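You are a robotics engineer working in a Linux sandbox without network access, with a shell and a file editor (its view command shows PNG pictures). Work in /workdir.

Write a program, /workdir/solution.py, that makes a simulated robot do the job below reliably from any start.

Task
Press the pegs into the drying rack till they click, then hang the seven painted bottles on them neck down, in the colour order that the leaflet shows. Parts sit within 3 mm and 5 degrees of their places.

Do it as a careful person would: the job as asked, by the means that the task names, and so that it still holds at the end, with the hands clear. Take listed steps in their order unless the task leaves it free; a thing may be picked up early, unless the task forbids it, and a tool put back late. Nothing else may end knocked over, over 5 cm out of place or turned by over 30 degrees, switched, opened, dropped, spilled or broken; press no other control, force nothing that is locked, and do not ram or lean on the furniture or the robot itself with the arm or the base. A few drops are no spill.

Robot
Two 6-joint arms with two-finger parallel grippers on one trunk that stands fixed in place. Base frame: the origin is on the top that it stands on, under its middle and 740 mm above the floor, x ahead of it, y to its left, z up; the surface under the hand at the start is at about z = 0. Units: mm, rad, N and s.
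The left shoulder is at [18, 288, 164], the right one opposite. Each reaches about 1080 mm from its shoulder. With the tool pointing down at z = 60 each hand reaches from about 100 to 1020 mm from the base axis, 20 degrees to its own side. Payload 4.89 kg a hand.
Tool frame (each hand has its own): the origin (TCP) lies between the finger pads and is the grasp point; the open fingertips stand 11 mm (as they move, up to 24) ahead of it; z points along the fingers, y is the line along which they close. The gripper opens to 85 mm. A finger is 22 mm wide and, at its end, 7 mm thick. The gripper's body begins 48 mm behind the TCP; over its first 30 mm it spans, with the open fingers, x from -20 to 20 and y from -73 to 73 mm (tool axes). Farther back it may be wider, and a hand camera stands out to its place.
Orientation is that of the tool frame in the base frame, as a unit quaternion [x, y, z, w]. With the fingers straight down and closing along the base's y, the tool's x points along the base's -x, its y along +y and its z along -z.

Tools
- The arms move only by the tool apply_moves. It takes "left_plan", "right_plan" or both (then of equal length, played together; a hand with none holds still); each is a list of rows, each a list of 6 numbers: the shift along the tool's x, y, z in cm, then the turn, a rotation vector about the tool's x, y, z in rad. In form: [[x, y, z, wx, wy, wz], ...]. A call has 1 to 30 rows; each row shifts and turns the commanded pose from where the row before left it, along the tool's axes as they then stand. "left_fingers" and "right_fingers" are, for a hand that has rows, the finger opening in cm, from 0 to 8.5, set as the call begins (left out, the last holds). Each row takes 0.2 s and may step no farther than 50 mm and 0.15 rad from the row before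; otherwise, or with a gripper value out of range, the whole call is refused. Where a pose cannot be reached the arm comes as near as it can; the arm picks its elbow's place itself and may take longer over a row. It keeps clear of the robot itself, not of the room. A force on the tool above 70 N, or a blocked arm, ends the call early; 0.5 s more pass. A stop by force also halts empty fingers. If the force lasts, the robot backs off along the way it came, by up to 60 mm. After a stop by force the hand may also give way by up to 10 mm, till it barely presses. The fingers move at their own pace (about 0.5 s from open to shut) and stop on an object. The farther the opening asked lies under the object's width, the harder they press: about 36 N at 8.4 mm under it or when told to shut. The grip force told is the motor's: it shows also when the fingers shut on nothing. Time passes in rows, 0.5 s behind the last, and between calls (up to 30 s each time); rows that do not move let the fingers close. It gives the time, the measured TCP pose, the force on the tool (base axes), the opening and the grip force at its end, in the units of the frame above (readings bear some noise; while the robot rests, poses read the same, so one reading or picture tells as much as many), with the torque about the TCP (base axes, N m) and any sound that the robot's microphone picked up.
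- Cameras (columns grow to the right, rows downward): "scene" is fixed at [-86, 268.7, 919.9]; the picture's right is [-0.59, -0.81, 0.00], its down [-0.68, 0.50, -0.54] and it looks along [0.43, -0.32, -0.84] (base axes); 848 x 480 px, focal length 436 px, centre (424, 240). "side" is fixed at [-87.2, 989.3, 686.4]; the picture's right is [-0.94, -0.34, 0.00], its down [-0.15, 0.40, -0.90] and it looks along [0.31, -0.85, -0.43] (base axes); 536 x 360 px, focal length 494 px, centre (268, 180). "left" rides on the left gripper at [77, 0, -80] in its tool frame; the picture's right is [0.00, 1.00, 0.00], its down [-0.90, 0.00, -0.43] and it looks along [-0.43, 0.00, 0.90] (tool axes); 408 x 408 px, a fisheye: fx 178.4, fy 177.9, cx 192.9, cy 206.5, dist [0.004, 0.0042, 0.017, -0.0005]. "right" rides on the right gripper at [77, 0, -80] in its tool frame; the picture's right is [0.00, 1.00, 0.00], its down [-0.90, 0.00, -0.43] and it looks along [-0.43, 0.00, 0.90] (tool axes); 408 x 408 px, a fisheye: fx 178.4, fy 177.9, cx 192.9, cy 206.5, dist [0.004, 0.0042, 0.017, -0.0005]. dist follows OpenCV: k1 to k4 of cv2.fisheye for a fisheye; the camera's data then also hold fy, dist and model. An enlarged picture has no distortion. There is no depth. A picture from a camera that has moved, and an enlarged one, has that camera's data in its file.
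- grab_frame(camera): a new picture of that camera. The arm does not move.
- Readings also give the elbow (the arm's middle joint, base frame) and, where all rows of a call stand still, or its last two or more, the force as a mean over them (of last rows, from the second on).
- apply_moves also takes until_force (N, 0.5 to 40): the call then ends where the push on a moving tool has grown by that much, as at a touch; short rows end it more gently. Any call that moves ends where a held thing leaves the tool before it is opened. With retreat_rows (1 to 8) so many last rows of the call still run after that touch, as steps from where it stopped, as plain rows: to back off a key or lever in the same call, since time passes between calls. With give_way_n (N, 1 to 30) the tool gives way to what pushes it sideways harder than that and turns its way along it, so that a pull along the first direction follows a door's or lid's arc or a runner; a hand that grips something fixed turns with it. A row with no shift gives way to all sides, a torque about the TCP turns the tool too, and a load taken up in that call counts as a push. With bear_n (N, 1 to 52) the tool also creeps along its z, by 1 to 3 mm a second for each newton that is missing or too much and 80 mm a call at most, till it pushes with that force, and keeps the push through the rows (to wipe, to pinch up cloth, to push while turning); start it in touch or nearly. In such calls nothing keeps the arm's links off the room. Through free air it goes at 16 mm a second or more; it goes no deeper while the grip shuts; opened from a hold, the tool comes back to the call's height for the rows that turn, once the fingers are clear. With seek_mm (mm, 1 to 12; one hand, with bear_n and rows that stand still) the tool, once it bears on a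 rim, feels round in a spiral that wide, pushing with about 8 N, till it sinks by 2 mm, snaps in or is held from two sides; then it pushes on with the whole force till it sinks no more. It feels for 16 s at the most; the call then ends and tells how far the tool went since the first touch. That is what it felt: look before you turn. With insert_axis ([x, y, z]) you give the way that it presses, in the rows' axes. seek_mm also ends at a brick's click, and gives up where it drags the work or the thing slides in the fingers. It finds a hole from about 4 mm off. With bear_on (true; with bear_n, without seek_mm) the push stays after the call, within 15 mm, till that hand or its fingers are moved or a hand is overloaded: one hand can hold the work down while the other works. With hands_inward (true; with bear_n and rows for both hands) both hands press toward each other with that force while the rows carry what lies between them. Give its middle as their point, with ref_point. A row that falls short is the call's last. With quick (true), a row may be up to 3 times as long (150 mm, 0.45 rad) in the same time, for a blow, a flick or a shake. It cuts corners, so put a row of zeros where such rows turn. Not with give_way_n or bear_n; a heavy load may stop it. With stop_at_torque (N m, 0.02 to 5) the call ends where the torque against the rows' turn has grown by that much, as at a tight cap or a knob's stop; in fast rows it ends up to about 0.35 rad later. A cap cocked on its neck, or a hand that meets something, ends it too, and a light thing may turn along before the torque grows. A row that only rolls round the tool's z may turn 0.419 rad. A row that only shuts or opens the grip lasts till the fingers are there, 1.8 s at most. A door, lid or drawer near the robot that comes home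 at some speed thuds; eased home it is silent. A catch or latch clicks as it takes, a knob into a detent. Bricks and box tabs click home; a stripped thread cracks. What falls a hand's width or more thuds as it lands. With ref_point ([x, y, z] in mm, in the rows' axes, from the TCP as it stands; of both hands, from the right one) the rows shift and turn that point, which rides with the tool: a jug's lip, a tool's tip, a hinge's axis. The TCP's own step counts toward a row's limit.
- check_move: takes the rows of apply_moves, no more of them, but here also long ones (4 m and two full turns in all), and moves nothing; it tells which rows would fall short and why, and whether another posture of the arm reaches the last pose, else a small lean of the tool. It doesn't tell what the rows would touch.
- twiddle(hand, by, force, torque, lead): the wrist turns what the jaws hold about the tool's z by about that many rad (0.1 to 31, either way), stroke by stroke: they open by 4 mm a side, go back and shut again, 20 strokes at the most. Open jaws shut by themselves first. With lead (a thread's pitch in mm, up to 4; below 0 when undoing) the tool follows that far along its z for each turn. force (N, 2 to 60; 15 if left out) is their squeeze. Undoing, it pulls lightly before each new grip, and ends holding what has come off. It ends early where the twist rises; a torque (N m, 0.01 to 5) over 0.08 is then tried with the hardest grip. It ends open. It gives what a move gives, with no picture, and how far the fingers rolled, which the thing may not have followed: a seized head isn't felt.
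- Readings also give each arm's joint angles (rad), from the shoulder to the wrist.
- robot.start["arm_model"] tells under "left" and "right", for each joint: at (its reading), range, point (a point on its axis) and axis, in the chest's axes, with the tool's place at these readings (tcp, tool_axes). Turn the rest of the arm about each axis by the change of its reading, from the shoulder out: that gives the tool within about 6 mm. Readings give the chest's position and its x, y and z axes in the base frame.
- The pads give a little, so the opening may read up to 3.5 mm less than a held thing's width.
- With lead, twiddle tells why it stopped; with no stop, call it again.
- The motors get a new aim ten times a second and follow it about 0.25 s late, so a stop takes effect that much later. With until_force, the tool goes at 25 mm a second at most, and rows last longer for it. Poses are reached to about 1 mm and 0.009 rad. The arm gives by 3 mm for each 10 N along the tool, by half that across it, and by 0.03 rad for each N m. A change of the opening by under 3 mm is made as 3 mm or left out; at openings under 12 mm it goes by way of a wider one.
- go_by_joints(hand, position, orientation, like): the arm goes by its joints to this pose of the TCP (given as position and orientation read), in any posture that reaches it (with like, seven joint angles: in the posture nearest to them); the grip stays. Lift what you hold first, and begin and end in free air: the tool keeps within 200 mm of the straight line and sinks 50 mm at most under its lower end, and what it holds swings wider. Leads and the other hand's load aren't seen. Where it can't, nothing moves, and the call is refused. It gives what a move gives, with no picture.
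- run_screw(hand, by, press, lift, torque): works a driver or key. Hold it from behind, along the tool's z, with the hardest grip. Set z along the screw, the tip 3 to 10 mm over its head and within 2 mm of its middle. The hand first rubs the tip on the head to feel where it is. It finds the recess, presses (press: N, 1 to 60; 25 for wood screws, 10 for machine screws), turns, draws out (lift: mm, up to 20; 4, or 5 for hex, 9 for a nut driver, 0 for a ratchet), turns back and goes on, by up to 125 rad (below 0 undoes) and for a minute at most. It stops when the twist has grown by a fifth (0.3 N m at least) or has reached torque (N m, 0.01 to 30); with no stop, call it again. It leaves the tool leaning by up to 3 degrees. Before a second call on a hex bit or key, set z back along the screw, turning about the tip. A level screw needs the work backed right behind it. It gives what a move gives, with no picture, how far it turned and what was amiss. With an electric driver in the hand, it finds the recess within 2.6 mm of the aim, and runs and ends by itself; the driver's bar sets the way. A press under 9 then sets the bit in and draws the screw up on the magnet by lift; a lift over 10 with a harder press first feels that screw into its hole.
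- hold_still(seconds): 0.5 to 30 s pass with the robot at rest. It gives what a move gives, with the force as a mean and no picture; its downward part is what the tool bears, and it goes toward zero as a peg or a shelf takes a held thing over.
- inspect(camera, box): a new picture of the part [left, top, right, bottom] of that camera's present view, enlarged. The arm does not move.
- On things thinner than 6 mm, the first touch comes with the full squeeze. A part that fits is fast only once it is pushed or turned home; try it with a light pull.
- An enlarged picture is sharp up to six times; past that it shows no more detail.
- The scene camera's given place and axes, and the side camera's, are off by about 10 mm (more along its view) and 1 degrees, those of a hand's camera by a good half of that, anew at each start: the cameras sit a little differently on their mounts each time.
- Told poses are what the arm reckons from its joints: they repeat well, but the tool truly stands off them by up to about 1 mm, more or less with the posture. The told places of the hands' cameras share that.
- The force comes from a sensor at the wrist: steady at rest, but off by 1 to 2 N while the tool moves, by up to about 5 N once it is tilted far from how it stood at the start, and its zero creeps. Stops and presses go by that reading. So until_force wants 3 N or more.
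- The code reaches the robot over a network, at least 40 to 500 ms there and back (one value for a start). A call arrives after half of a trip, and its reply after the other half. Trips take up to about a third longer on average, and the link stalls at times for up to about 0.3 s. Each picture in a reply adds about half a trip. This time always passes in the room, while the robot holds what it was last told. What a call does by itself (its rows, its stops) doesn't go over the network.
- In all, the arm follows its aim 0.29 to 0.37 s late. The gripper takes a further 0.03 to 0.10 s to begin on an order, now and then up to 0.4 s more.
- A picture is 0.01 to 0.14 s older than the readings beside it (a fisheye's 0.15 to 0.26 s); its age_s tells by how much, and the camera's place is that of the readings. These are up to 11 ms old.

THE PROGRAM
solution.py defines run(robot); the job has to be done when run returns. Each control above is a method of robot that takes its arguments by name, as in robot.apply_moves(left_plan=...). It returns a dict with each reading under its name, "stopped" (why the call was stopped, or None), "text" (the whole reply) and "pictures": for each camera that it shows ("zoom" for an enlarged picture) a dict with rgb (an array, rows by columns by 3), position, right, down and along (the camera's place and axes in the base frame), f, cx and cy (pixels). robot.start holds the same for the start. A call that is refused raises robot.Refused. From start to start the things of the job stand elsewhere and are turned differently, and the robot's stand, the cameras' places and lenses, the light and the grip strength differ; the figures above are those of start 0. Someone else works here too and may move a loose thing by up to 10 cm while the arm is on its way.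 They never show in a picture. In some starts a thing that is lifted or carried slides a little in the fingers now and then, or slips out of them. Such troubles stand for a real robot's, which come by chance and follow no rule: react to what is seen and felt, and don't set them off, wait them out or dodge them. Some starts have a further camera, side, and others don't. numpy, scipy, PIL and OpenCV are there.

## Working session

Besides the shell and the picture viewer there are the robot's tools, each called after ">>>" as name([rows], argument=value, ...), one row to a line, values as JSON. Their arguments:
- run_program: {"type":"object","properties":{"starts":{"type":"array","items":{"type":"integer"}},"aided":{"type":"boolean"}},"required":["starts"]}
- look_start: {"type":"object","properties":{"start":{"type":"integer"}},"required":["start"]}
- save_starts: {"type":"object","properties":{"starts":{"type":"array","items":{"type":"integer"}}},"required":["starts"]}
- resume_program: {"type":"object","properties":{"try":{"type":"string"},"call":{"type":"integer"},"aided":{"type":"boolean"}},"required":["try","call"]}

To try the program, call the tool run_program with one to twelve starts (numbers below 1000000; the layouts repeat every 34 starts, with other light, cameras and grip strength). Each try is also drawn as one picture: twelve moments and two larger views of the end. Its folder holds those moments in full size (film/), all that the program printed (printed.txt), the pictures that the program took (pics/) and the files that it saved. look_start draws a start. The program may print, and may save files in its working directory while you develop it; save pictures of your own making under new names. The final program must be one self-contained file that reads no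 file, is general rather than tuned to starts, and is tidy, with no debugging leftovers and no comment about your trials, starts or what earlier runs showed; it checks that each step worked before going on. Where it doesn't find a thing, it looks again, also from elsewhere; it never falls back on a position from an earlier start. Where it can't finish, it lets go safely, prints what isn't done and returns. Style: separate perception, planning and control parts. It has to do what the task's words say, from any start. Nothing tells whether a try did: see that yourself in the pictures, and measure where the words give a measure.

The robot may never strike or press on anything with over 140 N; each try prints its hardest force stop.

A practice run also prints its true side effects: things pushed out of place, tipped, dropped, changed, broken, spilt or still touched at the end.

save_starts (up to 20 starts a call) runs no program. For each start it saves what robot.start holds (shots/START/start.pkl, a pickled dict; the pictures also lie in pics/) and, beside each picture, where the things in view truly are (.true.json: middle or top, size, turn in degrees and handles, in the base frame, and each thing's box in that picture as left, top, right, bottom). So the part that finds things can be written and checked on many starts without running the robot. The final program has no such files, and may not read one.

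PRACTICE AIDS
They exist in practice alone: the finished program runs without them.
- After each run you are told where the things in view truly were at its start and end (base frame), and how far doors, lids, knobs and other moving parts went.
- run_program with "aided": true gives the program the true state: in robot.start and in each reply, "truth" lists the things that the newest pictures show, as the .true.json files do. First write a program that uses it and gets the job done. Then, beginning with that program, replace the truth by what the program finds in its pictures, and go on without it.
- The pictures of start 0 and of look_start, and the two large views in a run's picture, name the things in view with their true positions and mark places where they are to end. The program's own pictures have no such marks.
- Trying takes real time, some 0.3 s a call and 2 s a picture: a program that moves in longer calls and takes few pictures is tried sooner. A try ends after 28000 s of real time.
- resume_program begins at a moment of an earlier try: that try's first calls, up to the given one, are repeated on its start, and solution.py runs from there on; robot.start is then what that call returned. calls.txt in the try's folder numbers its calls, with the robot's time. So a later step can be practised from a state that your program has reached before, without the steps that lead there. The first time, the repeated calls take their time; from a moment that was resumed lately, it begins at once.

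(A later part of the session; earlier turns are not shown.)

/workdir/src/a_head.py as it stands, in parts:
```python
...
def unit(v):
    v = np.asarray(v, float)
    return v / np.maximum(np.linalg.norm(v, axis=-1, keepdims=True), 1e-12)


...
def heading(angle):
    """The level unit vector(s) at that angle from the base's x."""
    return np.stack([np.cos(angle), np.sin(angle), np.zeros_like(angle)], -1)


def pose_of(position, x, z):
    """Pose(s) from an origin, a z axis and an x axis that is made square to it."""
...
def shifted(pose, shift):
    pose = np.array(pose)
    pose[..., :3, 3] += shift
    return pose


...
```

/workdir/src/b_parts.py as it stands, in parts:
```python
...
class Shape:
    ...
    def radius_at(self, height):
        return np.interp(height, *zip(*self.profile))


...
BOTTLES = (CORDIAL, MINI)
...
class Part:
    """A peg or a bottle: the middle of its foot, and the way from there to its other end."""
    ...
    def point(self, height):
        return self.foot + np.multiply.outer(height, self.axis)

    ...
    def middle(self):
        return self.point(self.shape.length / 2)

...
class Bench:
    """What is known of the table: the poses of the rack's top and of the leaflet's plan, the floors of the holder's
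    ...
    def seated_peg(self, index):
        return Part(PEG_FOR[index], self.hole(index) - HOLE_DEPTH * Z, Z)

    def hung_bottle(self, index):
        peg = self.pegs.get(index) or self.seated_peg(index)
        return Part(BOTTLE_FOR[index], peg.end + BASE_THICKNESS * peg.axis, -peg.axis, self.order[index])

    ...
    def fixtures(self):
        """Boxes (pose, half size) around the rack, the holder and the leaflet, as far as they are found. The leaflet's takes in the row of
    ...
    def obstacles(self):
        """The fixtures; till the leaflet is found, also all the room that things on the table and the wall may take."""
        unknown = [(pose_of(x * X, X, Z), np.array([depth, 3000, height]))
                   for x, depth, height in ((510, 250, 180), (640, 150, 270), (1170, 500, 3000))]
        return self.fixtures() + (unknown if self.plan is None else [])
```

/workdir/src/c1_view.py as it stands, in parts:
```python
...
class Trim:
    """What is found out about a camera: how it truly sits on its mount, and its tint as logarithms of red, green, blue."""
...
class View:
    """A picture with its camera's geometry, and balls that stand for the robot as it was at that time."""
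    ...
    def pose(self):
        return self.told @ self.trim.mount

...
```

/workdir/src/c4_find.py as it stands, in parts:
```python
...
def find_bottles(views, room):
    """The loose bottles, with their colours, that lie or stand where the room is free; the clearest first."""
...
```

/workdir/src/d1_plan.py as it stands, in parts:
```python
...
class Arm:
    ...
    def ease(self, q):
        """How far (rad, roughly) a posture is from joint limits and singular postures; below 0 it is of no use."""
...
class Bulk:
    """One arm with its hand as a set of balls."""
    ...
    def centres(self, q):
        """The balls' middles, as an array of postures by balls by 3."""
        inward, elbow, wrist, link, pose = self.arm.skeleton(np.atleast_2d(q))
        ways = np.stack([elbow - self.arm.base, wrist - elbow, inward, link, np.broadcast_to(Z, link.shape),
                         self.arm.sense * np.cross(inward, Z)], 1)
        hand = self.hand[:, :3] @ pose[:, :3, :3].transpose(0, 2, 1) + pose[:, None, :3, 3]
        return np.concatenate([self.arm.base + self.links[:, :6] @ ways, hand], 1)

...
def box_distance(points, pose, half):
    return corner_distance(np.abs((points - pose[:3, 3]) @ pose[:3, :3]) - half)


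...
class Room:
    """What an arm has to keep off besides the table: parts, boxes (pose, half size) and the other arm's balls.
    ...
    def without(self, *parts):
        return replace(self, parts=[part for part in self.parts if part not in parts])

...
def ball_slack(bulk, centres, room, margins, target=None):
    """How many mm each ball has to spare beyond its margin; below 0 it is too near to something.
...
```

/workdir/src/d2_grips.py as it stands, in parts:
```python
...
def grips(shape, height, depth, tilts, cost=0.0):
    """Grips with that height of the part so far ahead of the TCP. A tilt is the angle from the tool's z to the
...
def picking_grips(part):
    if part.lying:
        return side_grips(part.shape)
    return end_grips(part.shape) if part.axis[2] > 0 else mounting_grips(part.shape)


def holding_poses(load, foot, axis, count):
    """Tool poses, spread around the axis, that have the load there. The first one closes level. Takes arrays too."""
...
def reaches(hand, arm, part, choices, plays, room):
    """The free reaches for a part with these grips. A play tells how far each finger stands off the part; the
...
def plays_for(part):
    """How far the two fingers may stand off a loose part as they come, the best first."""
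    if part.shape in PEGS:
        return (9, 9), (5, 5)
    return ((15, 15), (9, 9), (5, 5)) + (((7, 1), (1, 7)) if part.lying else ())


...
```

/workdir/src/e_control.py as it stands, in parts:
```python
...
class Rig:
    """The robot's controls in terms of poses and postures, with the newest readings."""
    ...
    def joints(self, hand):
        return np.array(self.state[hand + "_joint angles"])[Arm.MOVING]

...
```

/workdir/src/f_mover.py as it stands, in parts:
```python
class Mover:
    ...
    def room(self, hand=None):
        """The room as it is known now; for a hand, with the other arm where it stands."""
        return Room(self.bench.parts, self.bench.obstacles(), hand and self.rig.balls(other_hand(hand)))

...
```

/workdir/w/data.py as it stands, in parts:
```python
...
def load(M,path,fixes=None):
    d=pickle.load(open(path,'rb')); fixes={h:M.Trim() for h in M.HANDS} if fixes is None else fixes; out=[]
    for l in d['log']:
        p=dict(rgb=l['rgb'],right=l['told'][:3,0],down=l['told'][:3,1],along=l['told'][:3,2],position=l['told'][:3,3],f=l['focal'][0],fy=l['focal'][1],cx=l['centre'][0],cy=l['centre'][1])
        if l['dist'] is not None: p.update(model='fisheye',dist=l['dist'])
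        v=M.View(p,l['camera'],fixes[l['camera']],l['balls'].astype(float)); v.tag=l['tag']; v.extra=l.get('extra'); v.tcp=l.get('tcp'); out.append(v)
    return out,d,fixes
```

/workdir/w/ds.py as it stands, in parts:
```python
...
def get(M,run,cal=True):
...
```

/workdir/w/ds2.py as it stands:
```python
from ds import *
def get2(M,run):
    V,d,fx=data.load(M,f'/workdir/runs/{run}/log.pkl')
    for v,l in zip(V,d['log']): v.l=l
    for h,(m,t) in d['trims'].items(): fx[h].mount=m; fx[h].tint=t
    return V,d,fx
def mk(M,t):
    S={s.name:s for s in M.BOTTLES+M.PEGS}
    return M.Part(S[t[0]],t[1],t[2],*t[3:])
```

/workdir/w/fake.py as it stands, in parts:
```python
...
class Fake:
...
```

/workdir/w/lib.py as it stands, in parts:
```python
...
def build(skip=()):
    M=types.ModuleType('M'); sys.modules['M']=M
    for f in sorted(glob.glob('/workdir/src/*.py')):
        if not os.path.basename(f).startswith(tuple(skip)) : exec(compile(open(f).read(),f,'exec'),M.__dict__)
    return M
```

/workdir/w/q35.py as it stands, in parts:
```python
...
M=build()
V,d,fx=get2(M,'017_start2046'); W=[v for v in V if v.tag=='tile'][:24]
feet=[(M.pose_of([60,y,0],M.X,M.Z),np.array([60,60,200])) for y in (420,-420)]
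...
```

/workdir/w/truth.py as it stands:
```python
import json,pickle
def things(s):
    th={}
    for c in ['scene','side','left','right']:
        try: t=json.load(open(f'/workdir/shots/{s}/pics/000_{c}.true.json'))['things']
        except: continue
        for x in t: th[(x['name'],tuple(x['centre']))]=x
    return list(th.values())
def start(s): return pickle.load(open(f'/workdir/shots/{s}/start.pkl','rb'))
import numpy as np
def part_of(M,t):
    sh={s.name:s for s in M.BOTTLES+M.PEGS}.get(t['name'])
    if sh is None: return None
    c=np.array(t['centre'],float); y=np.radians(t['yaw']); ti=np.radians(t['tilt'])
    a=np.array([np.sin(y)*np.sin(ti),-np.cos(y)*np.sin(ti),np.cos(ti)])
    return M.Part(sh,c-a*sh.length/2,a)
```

```bash
cd /workdir; cat src/d2_grips.py src/d3_choice.py; sed -n 1,40p src/e_control.py
```

```text
# ======================================================================================
# Planning: grips, and how the hands get at a part and pass it on
# ======================================================================================

@dataclass(frozen=True)
class Grip:
    """A way to hold a part: the part in the tool's frame, the height at which the pads meet it, and a cost."""

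    load: Part
    height: float
    cost: float

    @property
    def width(self):
        return 2 * self.load.shape.radius_at(self.height)


def grips(shape, height, depth, tilts, cost=0.0):
    """Grips with that height of the part so far ahead of the TCP. A tilt is the angle from the tool's z to the
    part's axis; each further one costs more."""
    made = []
    for rank, tilt in enumerate(np.radians(tilts)):
        for side in (1, -1)[:2 if abs(np.sin(tilt)) > 0.01 else 1]:
            axis = np.array([side * np.sin(tilt), 0, np.cos(tilt)])
            made.append(Grip(Part(shape, depth * Z - height * axis, axis), height, cost + 250 * rank))
    return made


def end_grips(shape):
    """Grips at the top of a peg or the neck of a bottle."""
    if shape in PEGS:
        return grips(shape, shape.length - 22, 2, (180, 165, 150, 135))
    return grips(shape, shape.length - 9, 12 if shape is MINI else 8, (180, 165, 150, 135))


def slanting_grips(shape):
    """Grips at a bottle's base that serve, at a pinch, both to pick it up where it lies and to hang it."""
    return grips(shape, 16, 8, (50,), 900)


def side_grips(shape):
    """Grips for a part that lies; most leave the end free by which it is mounted."""
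    if shape in PEGS:
        return grips(shape, 45, 19.5, (90,))
    return (grips(shape, 0.46 * shape.length, 7, (110, 90, 130, 78))
            + grips(shape, shape.length - 10, 12, (110, 90, 130), 400) + grips(shape, shape.length - 10, 19, (90,), 900)
            + slanting_grips(shape))


def mounting_grips(shape):
    """Grips with which a part is put into the rack or on its peg."""
    return end_grips(shape) if shape in PEGS else grips(shape, 16, 5, (0, 15, 30)) + slanting_grips(shape)


def picking_grips(part):
    if part.lying:
        return side_grips(part.shape)
    return end_grips(part.shape) if part.axis[2] > 0 else mounting_grips(part.shape)


def holding_poses(load, foot, axis, count):
    """Tool poses, spread around the axis, that have the load there. The first one closes level. Takes arrays too."""
    level = np.cross(Z, axis)
    level = unit(np.where(norm(level)[..., None] < 0.05, Y - axis[..., 1:2] * axis, level))
    turns = (np.arange(count) * 2 * np.pi / count).reshape((count,) + (1,) * np.ndim(axis))
    frames = pose_of(foot, np.cos(turns) * level + np.sin(turns) * np.cross(axis, level), axis)
    return frames @ np.linalg.inv(pose_of(load.foot, Y, load.axis))


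def nearest_holding_pose(pose, load, part):
    """The tool pose that has the load where the part is, turned as little as can be from the given pose."""
    turn = Rotation.align_vectors(part.axis, pose[:3, :3] @ load.axis)[0].as_matrix() @ pose[:3, :3]
    return pose_of(part.foot - turn @ load.foot, turn[:, 0], turn[:, 2])


def backed_off(pose, distance):
    return shifted(pose, -distance * pose[..., :3, 2])


def slack_along(bulk, stops, room, target=None):
    """The slack of straight moves, given as an array of stops by moves of tool poses, and the postures at the stops."""
    q = bulk.arm.joints(np.array(stops))
    spare = np.where((bulk.arm.ease(q) >= 0).all(0) & (np.abs(np.diff(q, axis=0)) < 0.6).all((0, 2)), 1e3, -1e3)
    for postures in q:
        free = spare >= 0
        spare[free] = np.minimum(spare[free], slack(bulk, postures[free], room, WORKING, target))
    return spare, q


def strain(arm, q):
    """A cost for nearness to joint limits, to singular postures and to those that have failed."""
    return 1500 * np.maximum(0.35 - arm.ease(q), 0) + sum(1500 * np.exp(-(travel(q, bad) / 130) ** 2) for bad in arm.failed)


@dataclass
class Reach:
    """How a hand gets at a place: its pose there, the lift that takes the part away, and the arm's postures when
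    backed off empty and when raised laden."""

    hand: str
    grip: Grip
    opening: float
    pose: np.ndarray
    lift: np.ndarray
    clear: np.ndarray
    raised: np.ndarray
    cost: float


BACK_OFF, CARRY_HEIGHT = 75.0, 220.0


def lift_for(part, arm, room):
    """The move that lifts a part to the carrying height. For one that lies close to the trunk or to the arm's own foot
    it slants away from there, where there is room."""
    lift = (CARRY_HEIGHT - min(part.foot[2], part.end[2])) * Z
    away = min(part.middle * [1, 1, 0], (part.middle - arm.base) * [1, 1, 0], key=norm)
    slanted = lift + 0.25 * lift[2] * unit(away)
    swept = part.point(np.linspace(0, part.shape.length, 6)) + np.linspace(0.2, 1, 9)[:, None, None] * slanted
    return slanted if part.lying and norm(away) < 190 and room.distance(swept).min() > part.shape.radius + 4 else lift


def reaches(hand, arm, part, choices, plays, room):
    """The free reaches for a part with these grips. A play tells how far each finger stands off the part; the
    first one that has room is used."""
    found, lift = [], lift_for(part, arm, room)
    if part.lying:
        room = replace(room, floor=min(part.foot[2], part.end[2]) - part.shape.radius)
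    for grip in choices:
        poses = holding_poses(grip.load, part.foot, part.axis, 36 if part.lying else 24)
        poses = poses[(poses[:, 2, 2] < -0.5) & (np.abs(poses[:, 2, 1]) < 0.55)]
        spare, up = slack_along(Bulk(arm, grip.width, grip.load),
                                [shifted(poses, share * lift) for share in (0, 0.15, 0.4, 0.7, 1)], room)
        poses, up = poses[spare >= 0], up[:, spare >= 0]
        for rank, (one, two) in enumerate(plays):
            aside = shifted(poses, poses[:, :3, 1] * (one - two) / 2)
            opening = grip.width + one + two
            spare, back = slack_along(Bulk(arm, opening), [backed_off(aside, share * BACK_OFF) for share in (0, 0.2, 0.5, 1)],
                                      room, part)
            cost = (grip.cost + 120 * rank + 45 * np.maximum(8 - spare, 0) + strain(arm, np.r_[up, back]).max(0)
                    + 900 * np.abs(poses[:, 2, 1]) * part.lying)
            found += [Reach(hand, grip, opening, aside[i], lift, back[-1, i], up[-1, i], cost[i])
                      for i in np.flatnonzero(spare >= 0)]
            poses, up = poses[spare < 3], up[:, spare < 3]
    return found


def plays_for(part):
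    """How far the two fingers may stand off a loose part as they come, the best first."""
    if part.shape in PEGS:
        return (9, 9), (5, 5)
    return ((15, 15), (9, 9), (5, 5)) + (((7, 1), (1, 7)) if part.lying else ())


MOUNTING_PLAYS = ((4, 4),)
PASSING_PLAY = 9.0


PRESS_HOVER = 30.0


def press_postures(arm, peg, roll, room):
    """Costs and postures from which the shut fingertips come straight down on a peg; roll is the tool's present x."""
    turns = np.arctan2(roll[1], roll[0]) + np.arange(12) * np.pi / 6
    for lean in (0.0, 0.15):
        downs = np.array([np.sin(lean) * heading(turn) - np.cos(lean) * Z for turn in turns[::2 if lean else 12]])
        poses = backed_off(pose_of(peg.end, heading(turns)[:, None], downs).reshape(-1, 4, 4), fingertip_reach(0))
        spare, q = slack_along(Bulk(arm, 0), [backed_off(poses, PRESS_HOVER), backed_off(poses, -15)], room)
        if (spare >= 0).any():
            return [(5000 * lean + strain(arm, q[0, i]), q[0, i]) for i in np.flatnonzero(spare >= 0)]
    return []


@dataclass
class Meeting:
    """Postures for passing a part on: the giver's and the taker's, each at the part and backed off from it."""

    giving: np.ndarray
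    leaving: np.ndarray
    taking: np.ndarray
    clear: np.ndarray


def sphere_points(count):
    index = np.arange(count) + 0.5
    height = 1 - 2 * index / count
    return heading(2.39996 * index) * np.sqrt(1 - height ** 2)[:, None] + height[:, None] * Z


def meetings(giver, load, taker, grip, near, room):
    """Yields meetings of two hands, the handiest first. Giver and taker are their bulks; near holds a posture for
    each that it comes from or goes on to."""
    middles = np.array(list(itertools.product((300, 380, 460), (-240, -120, 0, 120, 240), (330, 400, 480))), float)
    middles, axes = (a.reshape(-1, 3) for a in np.broadcast_arrays(middles[:, None], sphere_points(90)))
    feet = middles - axes * load.shape.length / 2
    costs, poses = [], []
    for bulk, held, posture in zip((giver, taker), (load, grip.load), near):
        poses.append(holding_poses(held, feet, axes, 12))
        q = bulk.arm.joints(poses[-1])
        high = backed_off(poses[-1], bulk.arm.hand + 40)[..., 2, 3] > 200
        cost = 0.5 * travel(posture, q) + 2 * strain(bulk.arm, q) + 0.7 * middles[:, 2]
        costs.append(np.where(high & (bulk.arm.ease(q) > 0.05), cost, np.inf))
    total, emptied = costs[0].min(0) + costs[1].min(0), Bulk(giver.arm, giver.gap + PASSING_PLAY)
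    for index in np.argsort(total)[:min(150, np.isfinite(total).sum())]:
        part = Part(load.shape, feet[index], axes[index])
        ways = np.array([[backed_off(one[:, index], share * BACK_OFF) for share in (0, 0.5, 1)] for one in poses])
        giving, taking = giver.arm.joints(ways[0]), taker.arm.joints(ways[1])
        free = [np.isfinite(cost[:, index]) & np.all([slack(bulk, stop, room, PASSING) >= 0 for stop in q[::2]], 0)
                for cost, bulk, q in zip(costs, (giver, taker), (giving, taking))]
        for i in sorted(np.flatnonzero(free[0]), key=lambda i: costs[0][i, index])[:4 if free[1].any() else 0]:
            spare, _ = slack_along(taker, ways[1], replace(room, other=emptied.balls(giving[0, i])), part)
            cost = np.where(free[1] & (spare >= 0), costs[1][:, index] + 40 * np.maximum(8 - spare, 0), np.inf)
            k = np.argmin(cost)
            if np.isfinite(cost[k]):
                beside = replace(room, other=taker.balls(taking[0, k]))
                if slack_along(emptied, ways[0][:, [i]], beside)[0][0] >= 0:
                    yield Meeting(giving[0, i], giving[-1, i], taking[0, k], taking[-1, k])
                    break


@dataclass
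class Errand:
    """How a loose part gets to its place in the rack: the reach that takes it and the one that mounts it."""

    part: Part
    pick: Reach
    mount: Reach


def choose_errand(goal, parts, arms, postures, room, caution):
    """The handiest errand that brings one of these parts to the goal, or None. The caution holds for picking it up."""

    def options(part, choices, plays, room):
        best = {}
        for hand in HANDS:
            for reach in reaches(hand, arms[hand], part, choices, plays, room.without(part)):
                reach.cost += 0.15 * travel(postures[hand], reach.clear)
                best[hand, reach.grip] = min(reach, best.get((hand, reach.grip), reach), key=lambda one: one.cost)
        return best.values()

    emptied = room.without(*[part for part in parts if overlap(part, goal)])
    mounts, errands, hopeless = options(goal, mounting_grips(goal.shape), MOUNTING_PLAYS, emptied), [], set()
    for part in parts if mounts else []:
        picks = options(part, picking_grips(part), plays_for(part), replace(room, caution=caution))
        for pick, mount in itertools.product(picks, mounts):
            direct = np.allclose(pick.grip.load.foot, mount.grip.load.foot)
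            if direct == (pick.hand == mount.hand) and (direct or abs(pick.grip.height - mount.grip.height) > 25):
                errands.append(Errand(part, pick, mount))
    for errand in sorted(errands, key=lambda one: (not in_shoulders_way(one.part, arms), one.pick.cost + one.mount.cost)):
        pick, mount = errand.pick, errand.mount
        if pick.hand == mount.hand:
            return errand
        kind = (pick.hand, *pick.grip.load.foot.round(), *mount.grip.load.foot.round())
        if kind not in hopeless:
            giver = Bulk(arms[pick.hand], pick.grip.width, pick.grip.load)
            taker = Bulk(arms[mount.hand], mount.grip.width + 2 * PASSING_PLAY)
            if next(meetings(giver, pick.grip.load, taker, mount.grip, (pick.raised, mount.raised), room), None):
                return errand
            hopeless.add(kind)
    return None


# ======================================================================================
# Control: moves, grips and pictures
# ======================================================================================

class Dropped(Trouble):
    """What a hand held has left it."""


class Blocked(Trouble):
    """An arm finds no way to where it is wanted."""

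    weight = 1


class Moved(Trouble):
    """Something is not where it was seen before."""


class Lacking(Moved):
    """A wanted part is not found, or no hand can get at it."""

    weight = 8


def other_hand(hand):
    return HANDS[1 - HANDS.index(hand)]


def eased_shares(length):
    """Shares of a move that is so many full rows long, reached row by row with a soft start and end."""
    count = 1
    while True:
        index = np.arange(count)
        speed = np.minimum(np.minimum(0.35 * (index + 1), 0.09 * (count - index) ** 1.7), 1)
        if speed.sum() >= length:
            return np.cumsum(speed) / speed.sum()
        count += 1
```

```bash
cd /workdir; cat runs/016_start2046/printed.txt | cut -c1-250; ls runs/016_start2046/pics | wc -l; sed -n 1,86p src/a_head.py | grep -n -A8 "class Trouble"; sed -n 40,196p src/e_control.py
```

```text
Setback: the left hand missed the blue mini bottle: the fingers shut to 0 mm.
Setback: no part that is wanted next is in reach.
Setback: no part that is wanted next is in reach.
Setback: the blue mini bottle is not seen in its place.
Setback: no part that is wanted next is in reach.
Stopping: there were too many setbacks in a row.
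Not done: the mini bottle for place 6 is not hung.
442
19:class Trouble(Exception):
20-    """A step did not work out. The weight tells how much that counts against going on."""
21-
22-    weight = 3
23-
24-
25-def unit(v):
26-    v = np.asarray(v, float)
27-    return v / np.maximum(np.linalg.norm(v, axis=-1, keepdims=True), 1e-12)


class Rig:
    """The robot's controls in terms of poses and postures, with the newest readings."""

    ROW_SHIFT, ROW_TURN, ROW_JOINT, MOST_ROWS = 44.0, 0.135, 0.16, 30

    def __init__(self, robot):
        self.robot, self.state = robot, robot.start
        chest = np.array(self.state["chest position"])
        self.arms = {hand: Arm(self.state["arm_model"][hand], chest) for hand in HANDS}
        self.aim = {hand: self.pose(hand) for hand in HANDS}
        self.load = {hand: None for hand in HANDS}
        self.trims = {hand: Trim() for hand in HANDS}
        self.lens = {hand: View(self.state["pictures"][hand], hand, Trim(), NO_BALLS) for hand in HANDS}
        self.told_mount = {hand: np.linalg.inv(self.pose(hand)) @ self.lens[hand].told for hand in HANDS}

    def pose(self, hand):
        pose = np.eye(4)
        pose[:3, :3] = Rotation.from_quat(self.state[hand + "_orientation"]).as_matrix()
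        pose[:3, 3] = self.state[hand + "_position"]
        return pose

    def height_over(self, hand, pose):
        return self.pose(hand)[2, 3] - pose[2, 3]

    def joints(self, hand):
        return np.array(self.state[hand + "_joint angles"])[Arm.MOVING]

    def gap(self, hand):
        return self.state[hand + "_finger_gap"]

    def force(self, hand):
        return np.array(self.state.get(hand + "_mean force", self.state[hand + "_wrist_force"]))

    def mount(self, hand):
        """The pose of the hand's camera in its tool frame."""
        return self.told_mount[hand] @ self.trims[hand].mount

    def bulk(self, hand):
        return Bulk(self.arms[hand], np.clip(self.gap(hand), 0, 85), self.load[hand])

    def balls(self, hand):
        return self.bulk(hand).balls(self.joints(hand))

    def held(self, hand):
        """The hand's load where it is in the room."""
        return self.load[hand].moved(self.pose(hand))

    def rows(self, hand, poses):
        poses = [self.aim[hand]] + list(poses)
        return [(step_between(a, b) * [0.1, 0.1, 0.1, 1, 1, 1]).tolist() for a, b in zip(poses, poses[1:])]

    def play(self, hand, poses, gap=None, **options):
        """One call through these poses. Returns why it stopped early, or None."""
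        if gap is not None:
            options[hand + "_fingers"] = float(np.clip(gap, 0, 85)) / 10
        try:
            self.state = self.robot.apply_moves(**{hand + "_plan": self.rows(hand, poses)}, **options)
        except self.robot.Refused as refusal:
            raise Blocked(f"a move was refused: {refusal}") from None
        stopped = self.state["stopped"]
        self.aim[hand] = self.pose(hand) if stopped else poses[-1]
        return stopped

    def run_along(self, hand, pose_at, length, rest, gap=None):
        """Play a move, given as a function of its share done, that is so many full rows long. After rows of rest the
        arm has settled, and its next move is reckoned from where it is measured to be."""
        pieces = int(length / (self.MOST_ROWS - 8 - rest)) + 1
        for piece in range(pieces):
            poses = [pose_at((piece + share) / pieces) for share in eased_shares(length / pieces)]
            stopped = self.play(hand, poses + poses[-1:] * (rest if piece == pieces - 1 else 0), gap)
            if stopped:
                return stopped
        if rest:
            self.aim[hand] = self.pose(hand)
        return None

    def would_reach(self, hand, way):
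        """Ask the robot whether it would go through these postures without falling short."""
        done = np.r_[0, np.cumsum(travel(way[:-1], way[1:]) + 1e-6)]
        shares = np.linspace(0, done[-1], self.MOST_ROWS + 1)[1:]
        poses = self.arms[hand].pose(np.stack([np.interp(shares, done, joint) for joint in np.transpose(way)], 1))
        try:
            return "fall short" not in self.robot.check_move(**{hand + "_plan": self.rows(hand, poses)})["text"]
        except self.robot.Refused:
            return False

    def follow(self, hand, way, gap=None, pace=1.0):
        """Go through these postures. Returns why it stopped early, or None."""
        arm = self.arms[hand]
        dense = np.concatenate([np.linspace(a, b, 40)[1:] for a, b in zip(way, way[1:])])
        dense = np.r_[[way[0]], dense]
        poses = arm.pose(dense)
        turns = Rotation.from_matrix(poses[:-1, :3, :3].transpose(0, 2, 1) @ poses[1:, :3, :3]).magnitude()
        effort = np.max([norm(np.diff(poses[:, :3, 3], axis=0)) / self.ROW_SHIFT, turns / self.ROW_TURN,
                         np.abs(np.diff(dense, axis=0)).max(1) / self.ROW_JOINT], 0) / pace + 1e-9
        done = np.r_[0, np.cumsum(effort)]

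        def pose_at(share):
            return arm.pose([np.interp(share * done[-1], done, joint) for joint in dense.T])

        return self.run_along(hand, pose_at, done[-1], 1, gap)

    def slide(self, hand, goal, speed=120.0, gap=None, rest=1):
        """Go straight to a pose, at most so many mm a second. Returns why it stopped early, or None."""
        start = self.aim[hand]
        step = step_between(start, goal)
        length = max(norm(step[:3]) / min(0.2 * speed, self.ROW_SHIFT), norm(step[3:]) / (0.7 * self.ROW_TURN))
        return self.run_along(hand, lambda share: start @ pose_from_vector(share * step), length, rest, gap)

    def feel(self, hand, goal, force, step=4.0):
        """Go slowly and straight toward a pose till the push has grown by that force. Returns why it stopped, or None."""
        start = self.aim[hand]
        way = step_between(start, goal)
        count = int(np.clip(np.ceil(norm(way[:3]) / step), 1, self.MOST_ROWS))
        return self.play(hand, [start @ pose_from_vector(way * (i + 1) / count) for i in range(count)], until_force=force)

    def press(self, hand, force, seconds):
        """Push along the fingers with that force. Tells whether something was heard to snap in."""
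        self.play(hand, [self.aim[hand]] * round(seconds / 0.2), bear_n=force)
        self.aim[hand] = backed_off(self.pose(hand), -0.3 * norm(self.force(hand)))
        return any(sound in self.state["text"].partition("heard")[2] for sound in ("snap", "click"))

    def weigh(self, hand):
        """The force with which the resting tool is pulled down."""
        self.play(hand, [self.aim[hand]] * 3)
        return -self.force(hand)[2]

    def set_gap(self, hand, gap):
        self.play(hand, [self.aim[hand]] * 3, gap)
        return self.gap(hand)

    def swing(self, hand, q):
        """Go to a posture by the joints, which may pass singular postures."""
        pose = self.arms[hand].pose(q)
        self.state = self.robot.go_by_joints(hand=hand, position=pose[:3, 3].tolist(), like=np.insert(q, 2, 0).tolist(),
                                             orientation=Rotation.from_matrix(pose[:3, :3]).as_quat().tolist())
        self.aim[hand] = self.pose(hand)

    def view_of(self, picture, camera):
        balls = np.concatenate([self.balls(hand) for hand in HANDS])
        return View(picture, camera, self.trims[camera], np.r_[balls[balls[:, 4] != LOAD, :4], TRUNK])

    def picture(self, camera):
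        return self.view_of(self.robot.grab_frame(camera=camera)["pictures"][camera], camera)

    def close_up(self, hand, points, border=10.0):
        """An enlarged picture by a hand's camera that holds these points and so many mm around them."""
        lens, camera = self.lens[hand], self.pose(hand) @ self.mount(hand)
        points = np.atleast_2d(points)
        pixels = lens.project(points, camera)
        pad = (border * lens.focal[0] / norm(points - camera[:3, 3]))[:, None]
        low, high = (pixels - pad).min(0), (pixels + pad).max(0)
        middle, half = np.clip((low + high) / 2, 50, lens.size - 50), np.clip((high - low) / 2, 22, 125)
        box = np.r_[np.maximum(middle - half, 0), np.minimum(middle + half, lens.size)].round().astype(int).tolist()
        return self.view_of(self.robot.inspect(camera=hand, box=box)["pictures"]["zoom"], hand)
```

```bash
cd /workdir; ls runs/016_start2046 runs/016_start2046/film; ls runs/016_start2046/pics | sed -n '1,6p;200,210p;436,442p'; cat runs/016_start2046/pics/$(ls runs/016_start2046/pics | grep json | sed -n 100p); grep -c . runs/016_start2046/calls.txt; grep -n "inspect\|grab" runs/016_start2046/calls.txt | cut -c1-90 | sed -n '85,100p'
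```

```text
runs/016_start2046:
calls.txt
film
film.png
pics
printed.txt
solution.py

runs/016_start2046/film:
00_0s.png
01_44s.png
02_74s.png
03_134s.png
04_192s.png
05_240s.png
06_335s.png
07_415s.png
08_580s.png
09_801s.png
10_891s.png
11_1039s.png
000_left.json
000_left.png
000_right.json
000_right.png
000_scene.json
000_scene.png
439_zoom.png
442_zoom.json
442_zoom.png
445_zoom.json
445_zoom.png
449_zoom.json
449_zoom.png
450_zoom.json
450_zoom.png
451_zoom.json
451_zoom.png
695_zoom.png
696_zoom.json
696_zoom.png
697_zoom.json
697_zoom.png
698_zoom.json
698_zoom.png
{"position": [453.9, 209.4, 391.7], "right": [0.8511, -0.0071, -0.5251], "down": [0.0927, -0.9821, 0.1635], "along": [-0.5169, -0.1878, -0.8353], "f": 384.3, "cx": 216.2, "cy": 303.3, "age_s": 0.216}646
340:340 605.2 s inspect
341:341 605.4 s inspect
351:351 630.3 s grab_frame
352:352 630.5 s inspect
357:357 640.7 s inspect
362:362 650.2 s inspect
363:363 650.4 s inspect
374:374 672.8 s inspect
375:375 673.3 s inspect
384:384 695.3 s grab_frame
385:385 695.4 s inspect
394:394 711.3 s inspect
397:397 715.8 s inspect
400:400 720.5 s inspect
403:403 726.2 s inspect
404:404 726.4 s inspect
```

```bash
cd /workdir/w; cat > q38.py <<'E'
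from ds2 import *
import glob,json
M=build(); R='/workdir/runs/016_start2046/pics/'
fx={h:M.Trim() for h in M.HANDS}
N=sorted(int(f.split('/')[-1][:3]) for f in glob.glob(R+'*_zoom.json'))
def view(n,h):
    p=json.load(open(R+f'{n:03d}_zoom.json')); p['rgb']=cv2.imread(R+f'{n:03d}_zoom.png')[...,::-1].copy(); return M.View(p,h,fx[h],np.zeros((0,4)))
print(N)
ims=[cv2.resize(cv2.imread(R+f'{n:03d}_zoom.png'),(240,240)) for n in N if n>380][:32]
for im,n in zip(ims,[n for n in N if n>380]): cv2.putText(im,str(n),(3,16),0,0.55,(0,0,255),2)
cv2.imwrite('a.png',np.vstack([np.hstack(ims[i:i+8]) for i in range(0,32,8)]))
E
python q38.py
```

```text
[3, 4, 5, 6, 10, 11, 12, 13, 16, 17, 18, 19, 23, 24, 25, 26, 29, 30, 31, 32, 36, 37, 38, 39, 43, 46, 51, 55, 58, 62, 66, 71, 74, 82, 87, 97, 98, 116, 126, 127, 145, 154, 155, 172, 181, 182, 185, 186, 202, 211, 212, 229, 238, 239, 255, 264, 265, 284, 295, 296, 309, 310, 312, 313, 324, 334, 335, 348, 349, 351, 352, 361, 372, 373, 382, 383, 395, 400, 406, 407, 418, 419, 430, 439, 442, 445, 449, 450, 451, 452, 455, 456, 457, 458, 461, 462, 463, 464, 467, 468, 469, 470, 473, 474, 475, 476, 479, 480, 481, 482, 486, 497, 498, 507, 508, 519, 528, 529, 542, 543, 551, 555, 560, 565, 566, 567, 568, 571, 572, 573, 574, 577, 578, 579, 580, 583, 584, 585, 586, 589, 590, 591, 592, 597, 598, 599, 600, 604, 607, 611, 614, 615, 616, 617, 620, 621, 622, 623, 626, 627, 628, 629, 632, 633, 634, 635, 638, 639, 640, 641, 644, 645, 646, 647, 652, 656, 659, 662, 665, 666, 667, 668, 671, 672, 673, 674, 677, 678, 679, 680, 683, 684, 685, 686, 689, 690, 691, 692, 695, 696, 697, 698]
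```

View /workdir/w/a.png

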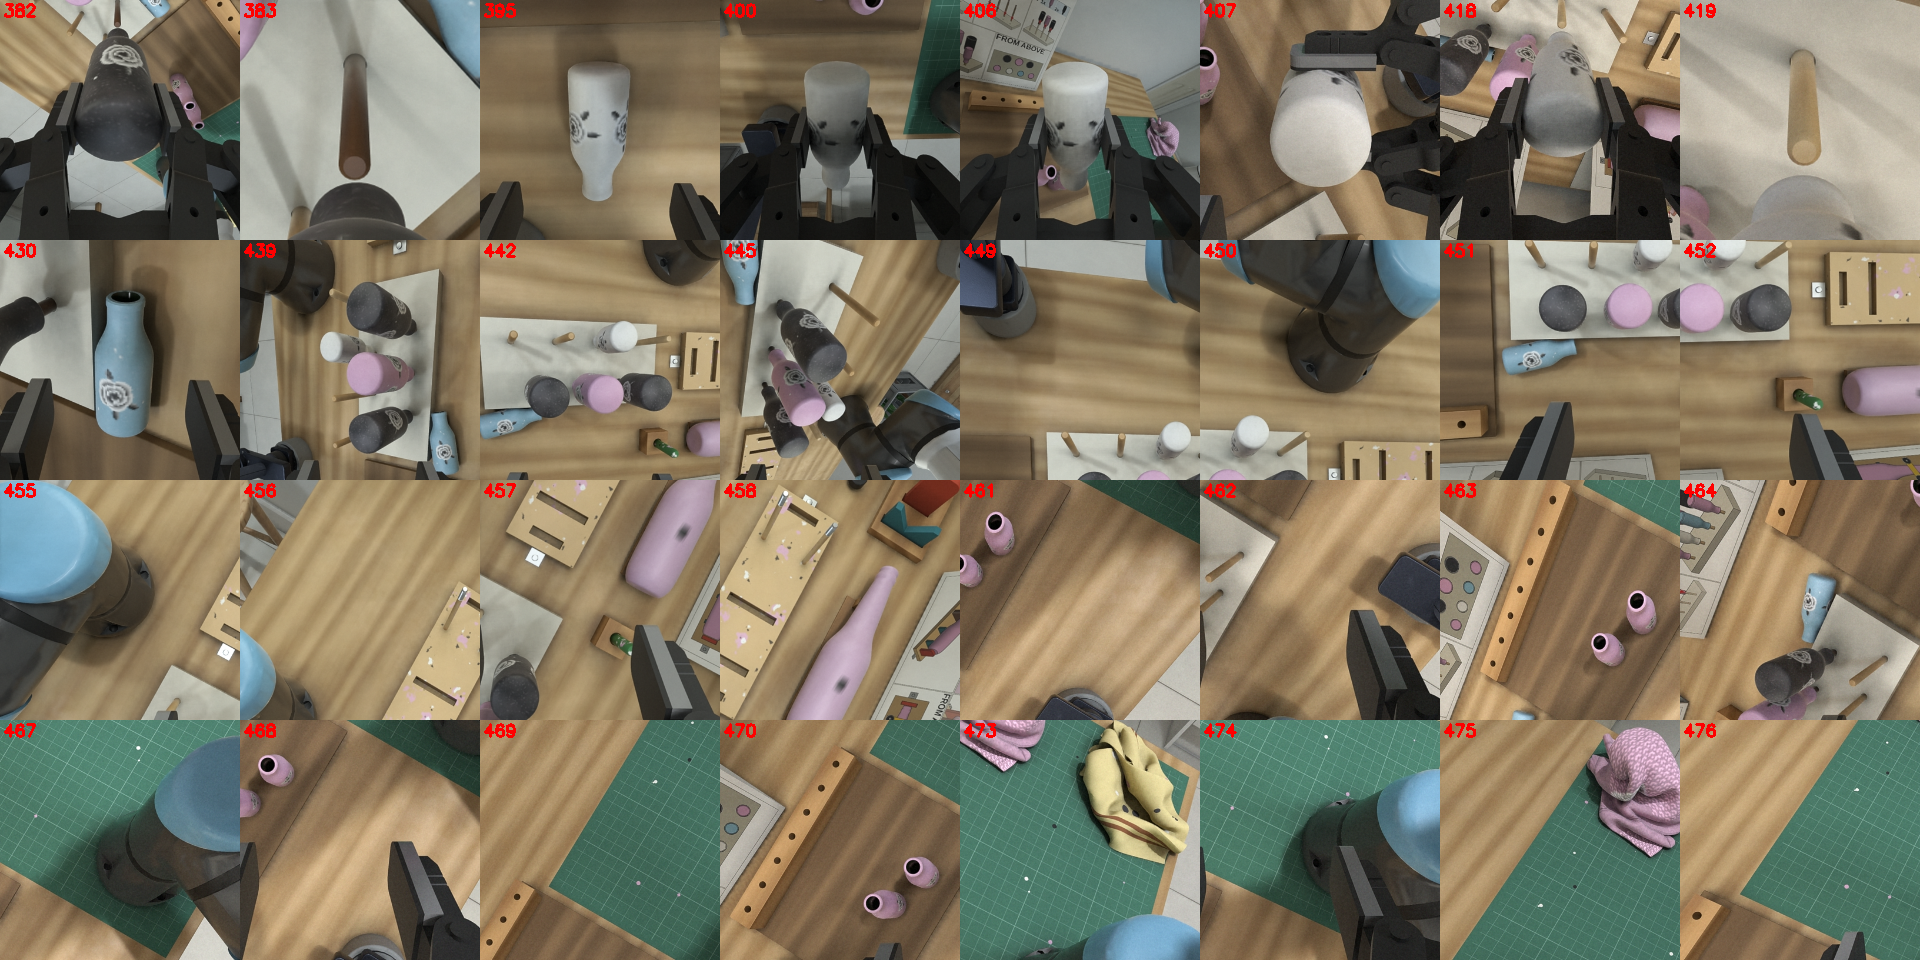

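```bash
cd /workdir/w; cat > q38.py <<'E'
from ds2 import *
import glob,json,os
from fake import Fake
M=build(); R='/workdir/runs/016_start2046/pics/'
if os.environ.get('HOOK'): exec(open(os.environ['HOOK']).read())
fx={h:M.Trim() for h in M.HANDS}
N=sorted(int(f.split('/')[-1][:3]) for f in glob.glob(R+'*_zoom.json'))
def view(n,h):
    p=json.load(open(R+f'{n:03d}_zoom.json')); p['rgb']=cv2.imread(R+f'{n:03d}_zoom.png')[...,::-1].copy(); return M.View(p,h,fx[h],np.zeros((0,4)))
V,d,f2=get2(M,'017_start2046')
for h in fx: fx[h].mount,fx[h].tint=f2[h].mount,f2[h].tint
hands=['left']*8+['right']*12+['left']*4
B=M.Bench(d['rack'],d['plan'],d['slots'],d['order'])
for i in range(7): B.pegs[i]=B.seated_peg(i)
for i in (0,1,2,4): B.bottles[i]=B.hung_bottle(i)
feet=[(M.pose_of([60,y,0],M.X,M.Z),np.array([60,60,200])) for y in (420,-420)]
rig=M.Rig(Fake(6,M))
for first in (449,565,614,665):
    k=N.index(first); W=[view(n,h) for n,h in zip(N[k:k+24],hands)]
    F=M.find_bottles(W,M.Room(B.mounted,B.fixtures()+feet)); print(first,[(str(p),p.middle.round().tolist(),p.axis.round(2).tolist()) for p in F])
    for p in F:
        if p.lying:
            B.loose=[p]; room=M.Room(B.parts,B.obstacles())
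            for h in M.HANDS: print('   ',h,[(round(r.grip.height),r.grip.load.axis.round(1).tolist(),round(r.opening),round(r.cost)) for r in M.reaches(h,rig.arms[h],p,M.picking_grips(p),M.plays_for(p),room.without(p))][:6])
    if first==449:
        for i in (3,6): B.bottles[i]=B.hung_bottle(i)
E
python q38.py
```

```text
449 [('pink mini bottle', [264.0, -177.0, 59.0], [0.0, -0.0, 1.0]), ('pink mini bottle', [284.0, -112.0, 59.0], [0.0, 0.0, 1.0]), ('blue mini bottle', [372.0, 104.0, 20.0], [-0.2, 0.98, -0.0])]
    left []
    right []
565 [('blue mini bottle', [372.0, 103.0, 20.0], [-0.2, 0.98, -0.0])]
    left []
    right []
614 [('blue mini bottle', [372.0, 104.0, 20.0], [-0.19, 0.98, -0.0])]
    left []
    right []
665 [('blue mini bottle', [372.0, 103.0, 20.0], [-0.19, 0.98, -0.0])]
    left []
    right []
```

```bash
cd /workdir/w; cat > q39.py <<'E'
# coverage of lying bottles that touch the rack or the holder
from ds2 import *
import os,sys,time
from fake import Fake
M=build()
if os.environ.get('HOOK'): exec(open(os.environ['HOOK']).read())
V,d,f2=get2(M,'017_start2046'); del V
rig=M.Rig(Fake(6,M)); rnd=np.random.default_rng(1); bad=[]; n=0; t0=time.time(); costs=[]
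cases=[(M.MINI,np.array([372,104,20.]),M.unit([-0.2,0.98,0]),5)]
B=M.Bench(d['rack'],d['plan'],d['slots'],d['order'])
for k in range(int(sys.argv[1])):
    sh=M.BOTTLES[k%2]; fix=B.fixtures()[0]
    side=rnd.integers(4); out=[M.X,-M.X,M.Y,-M.Y][side]; al=np.cross(M.Z,out)
    ax=M.heading(np.arctan2(al[1],al[0])+rnd.normal()*0.35+np.pi*rnd.integers(2))
    mid=fix[0][:3,3]*[1,1,0]+al*rnd.uniform(-1,1)*abs(al@fix[1])+out*(abs(out@fix[1])+90)+sh.radius*M.Z
    hs=np.linspace(0,sh.length,30)
    while (M.box_distance(mid+np.outer(hs-sh.length/2,ax),*fix)-sh.radius_at(hs)).min()>0.5+3*(k%3==0): mid=mid-0.5*out
    cases.append((sh,mid,ax,rnd.choice([0,1,2]) if sh is M.CORDIAL else rnd.choice([3,4,5,6])))
for sh,mid,ax,idx in cases:
    B.pegs={i:B.seated_peg(i) for i in range(7)}; B.bottles={i:B.hung_bottle(i) for i in range(7) if i!=idx and (i<3 or sh is M.MINI)}
    p=M.Part(sh,mid-ax*sh.length/2,ax); B.loose=[p]; room=M.Room(B.parts,B.obstacles(),caution=-10)
    R=[r for h in M.HANDS for r in M.reaches(h,rig.arms[h],p,M.picking_grips(p),M.plays_for(p),room.without(p))]
    if not R: bad.append((sh.name[0],mid.round().tolist(),ax.round(1).tolist()))
    else: r=min(R,key=lambda r:r.cost); costs.append((round(r.grip.height),round(float(r.grip.load.point(r.grip.height)[2])),round(abs(r.pose[2,1]),1)))
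print(len(cases),len(bad),round(time.time()-t0),bad); print(M.Counter(costs),costs[0])
E
python q39.py 60
cat > h9.py <<'E'
_sg=M.side_grips
M.side_grips=lambda s:_sg(s)+M.grips(s,0.46*s.length,17,(90,110),1100)
E
HOOK=h9.py python q39.py 60
```

```text
61 16 22 [('m', [372.0, 104.0, 20.0], [-0.2, 1.0, 0.0]), ('c', [185.0, 358.0, 24.0], [0.1, -1.0, 0.0]), ('m', [185.0, 141.0, 20.0], [0.3, 1.0, 0.0]), ('m', [222.0, 395.0, 20.0], [-1.0, 0.1, 0.0]), ('m', [236.0, 386.0, 20.0], [-1.0, -0.0, 0.0]), ('c', [179.0, 301.0, 24.0], [-0.1, 1.0, 0.0]), ('m', [222.0, 389.0, 20.0], [-1.0, -0.1, 0.0]), ('c', [181.0, 316.0, 24.0], [0.2, -1.0, 0.0]), ('m', [190.0, 312.0, 20.0], [0.2, -1.0, 0.0]), ('c', [314.0, 391.0, 24.0], [-1.0, 0.0, 0.0]), ('m', [180.0, 333.0, 20.0], [-0.2, 1.0, 0.0]), ('m', [189.0, 328.0, 20.0], [0.2, 1.0, 0.0]), ('m', [187.0, 305.0, 20.0], [-0.1, 1.0, 0.0]), ('m', [280.0, 387.0, 20.0], [-1.0, 0.0, 0.0]), ('c', [183.0, 275.0, 24.0], [-0.1, 1.0, 0.0]), ('m', [189.0, 343.0, 20.0], [0.2, 1.0, 0.0])]
Counter({(90, 12, np.float64(0.0)): 8, (120, 12, np.float64(0.0)): 8, (90, 19, np.float64(0.5)): 6, (46, 7, np.float64(0.0)): 4, (60, 7, np.float64(0.0)): 4, (60, 7, np.float64(0.2)): 3, (16, 8, np.float64(0.0)): 3, (120, 19, np.float64(0.5)): 3, (90, 12, np.float64(0.2)): 2, (16, 8, np.float64(0.2)): 1, (120, 12, np.float64(0.2)): 1, (120, 19, np.float64(0.2)): 1, (120, 12, np.float64(0.3)): 1}) (60, 7, np.float64(0.2))
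61 15 29 [('m', [372.0, 104.0, 20.0], [-0.2, 1.0, 0.0]), ('c', [185.0, 358.0, 24.0], [0.1, -1.0, 0.0]), ('m', [185.0, 141.0, 20.0], [0.3, 1.0, 0.0]), ('m', [222.0, 395.0, 20.0], [-1.0, 0.1, 0.0]), ('m', [236.0, 386.0, 20.0], [-1.0, -0.0, 0.0]), ('c', [179.0, 301.0, 24.0], [-0.1, 1.0, 0.0]), ('m', [222.0, 389.0, 20.0], [-1.0, -0.1, 0.0]), ('c', [181.0, 316.0, 24.0], [0.2, -1.0, 0.0]), ('m', [190.0, 312.0, 20.0], [0.2, -1.0, 0.0]), ('c', [314.0, 391.0, 24.0], [-1.0, 0.0, 0.0]), ('m', [180.0, 333.0, 20.0], [-0.2, 1.0, 0.0]), ('m', [189.0, 328.0, 20.0], [0.2, 1.0, 0.0]), ('m', [187.0, 305.0, 20.0], [-0.1, 1.0, 0.0]), ('m', [280.0, 387.0, 20.0], [-1.0, 0.0, 0.0]), ('m', [189.0, 343.0, 20.0], [0.2, 1.0, 0.0])]
Counter({(90, 12, np.float64(0.0)): 8, (120, 12, np.float64(0.0)): 8, (90, 19, np.float64(0.5)): 6, (46, 7, np.float64(0.0)): 4, (60, 7, np.float64(0.0)): 4, (60, 7, np.float64(0.2)): 3, (120, 19, np.float64(0.5)): 3, (90, 12, np.float64(0.2)): 2, (16, 8, np.float64(0.0)): 2, (16, 8, np.float64(0.2)): 1, (120, 12, np.float64(0.2)): 1, (120, 19, np.float64(0.2)): 1, (120, 12, np.float64(0.3)): 1, (60, 17, np.float64(0.3)): 1, (60, 17, np.float64(0.5)): 1}) (60, 7, np.float64(0.2))
```

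```bash
cd /workdir/w; cat > q40.py <<'E'
from ds2 import *
from fake import Fake
M=build()
V,d,f2=get2(M,'017_start2046'); del V
rig=M.Rig(Fake(6,M)); B=M.Bench(d['rack'],d['plan'],d['slots'],d['order'])
for mid,ax,idx in (([372,104,20.],[-0.2,0.98,0],5),([185,141,20.],[0.3,1,0],5),([280,387,20.],[-1,0,0],5),([190,312,20.],[0.2,-1,0],5)):
  B.pegs={i:B.seated_peg(i) for i in range(7)}; B.bottles={i:B.hung_bottle(i) for i in range(7) if i!=idx}
  ax=M.unit(ax); p=M.Part(M.MINI,np.array(mid)-ax*50,ax); room=M.Room(B.parts,B.obstacles(),caution=-10); print(mid)
  for h in M.HANDS:
    arm=rig.arms[h]; res=[]
    for g in M.grips(M.MINI,46,17,(90,110,70))+M.grips(M.MINI,12,17,(90,110,70))+M.grips(M.MINI,90,19,(90,110,70)):
        poses=M.holding_poses(g.load,p.foot,p.axis,72); poses=poses[(poses[:,2,2]<-0.5)&(abs(poses[:,2,1])<0.7)]
        for one,two in ((3,3),(1,5),(5,1)):
            a=M.shifted(poses,poses[:,:3,1]*(one-two)/2); b=M.Bulk(arm,g.width+one+two); q=arm.joints(a); ok=arm.ease(q)>=0
            if not ok.any(): continue
            s=M.ball_slack(b,b.centres(q[ok]),room,M.WORKING,p); i=s.min(1).argmax()
            res.append((round(s[i].min(),1),g.height,g.load.axis.round(1).tolist(),one,two,round(poses[ok][i,2,1],2),int(b.group[s[i].argmin()]),b.centres(q[ok][i])[0,s[i].argmin()].round().tolist()))
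    for r in sorted(res)[::-1][:3]: print('  ',h,*r)
E
python q40.py
```

```text
[372, 104, 20.0]
   left 1.7 12 [0.9, 0.0, 0.3] 5 1 -0.34 5 [356.0, 70.0, 29.0]
   left 1.7 12 [-0.9, 0.0, 0.3] 1 5 0.34 5 [356.0, 70.0, 29.0]
   left 1.5 12 [1.0, 0.0, 0.0] 5 1 -0.42 5 [356.0, 70.0, 29.0]
   right 1.7 12 [0.9, 0.0, 0.3] 5 1 -0.34 5 [356.0, 70.0, 29.0]
   right 1.7 12 [-0.9, 0.0, 0.3] 1 5 0.34 5 [356.0, 70.0, 29.0]
   right 1.5 12 [1.0, 0.0, 0.0] 5 1 -0.42 5 [356.0, 70.0, 29.0]
[185, 141, 20.0]
   left 5.3 12 [1.0, 0.0, 0.0] 3 3 0.34 5 [149.0, 104.0, 9.0]
   left 5.3 12 [-1.0, 0.0, 0.0] 3 3 -0.34 5 [153.0, 119.0, 9.0]
   left 4.9 12 [0.9, 0.0, 0.3] 3 3 0.26 5 [200.0, 99.0, 36.0]
   right 5.3 12 [-1.0, 0.0, 0.0] 3 3 -0.34 5 [149.0, 104.0, 9.0]
   right 4.9 12 [0.9, 0.0, 0.3] 3 3 0.26 5 [200.0, 99.0, 36.0]
   right 4.9 12 [-0.9, 0.0, 0.3] 3 3 -0.26 5 [200.0, 99.0, 36.0]
[280, 387, 20.0]
   left -2.4 12 [0.9, 0.0, 0.3] 1 5 -0.5 5 [324.0, 360.0, 31.0]
   left -2.4 12 [-0.9, 0.0, 0.3] 5 1 0.5 5 [324.0, 360.0, 31.0]
   left -3.0 90 [0.9, 0.0, 0.3] 5 1 -0.26 5 [247.0, 370.0, 30.0]
   right -1.8 90 [-1.0, 0.0, 0.0] 1 5 0.26 5 [235.0, 370.0, 32.0]
   right -3.0 90 [-1.0, 0.0, 0.0] 3 3 0.26 5 [235.0, 369.0, 32.0]
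   right -4.2 90 [0.9, 0.0, 0.3] 5 1 -0.17 4 [263.0, 348.0, 116.0]
[190, 312, 20.0]
   left -5.9 90 [0.9, 0.0, -0.3] 1 5 -0.57 3 [10.0, 257.0, 238.0]
   left -5.9 90 [-0.9, 0.0, -0.3] 5 1 0.57 3 [10.0, 257.0, 238.0]
   left -6.1 90 [0.9, 0.0, -0.3] 3 3 -0.57 5 [216.0, 270.0, 27.0]
   right -1.4 90 [1.0, 0.0, 0.0] 1 5 -0.64 5 [212.0, 283.0, 32.0]
   right -2.7 90 [1.0, 0.0, 0.0] 3 3 -0.64 5 [214.0, 268.0, 30.0]
   right -4.0 90 [1.0, 0.0, 0.0] 5 1 -0.64 5 [212.0, 268.0, 29.0]
```

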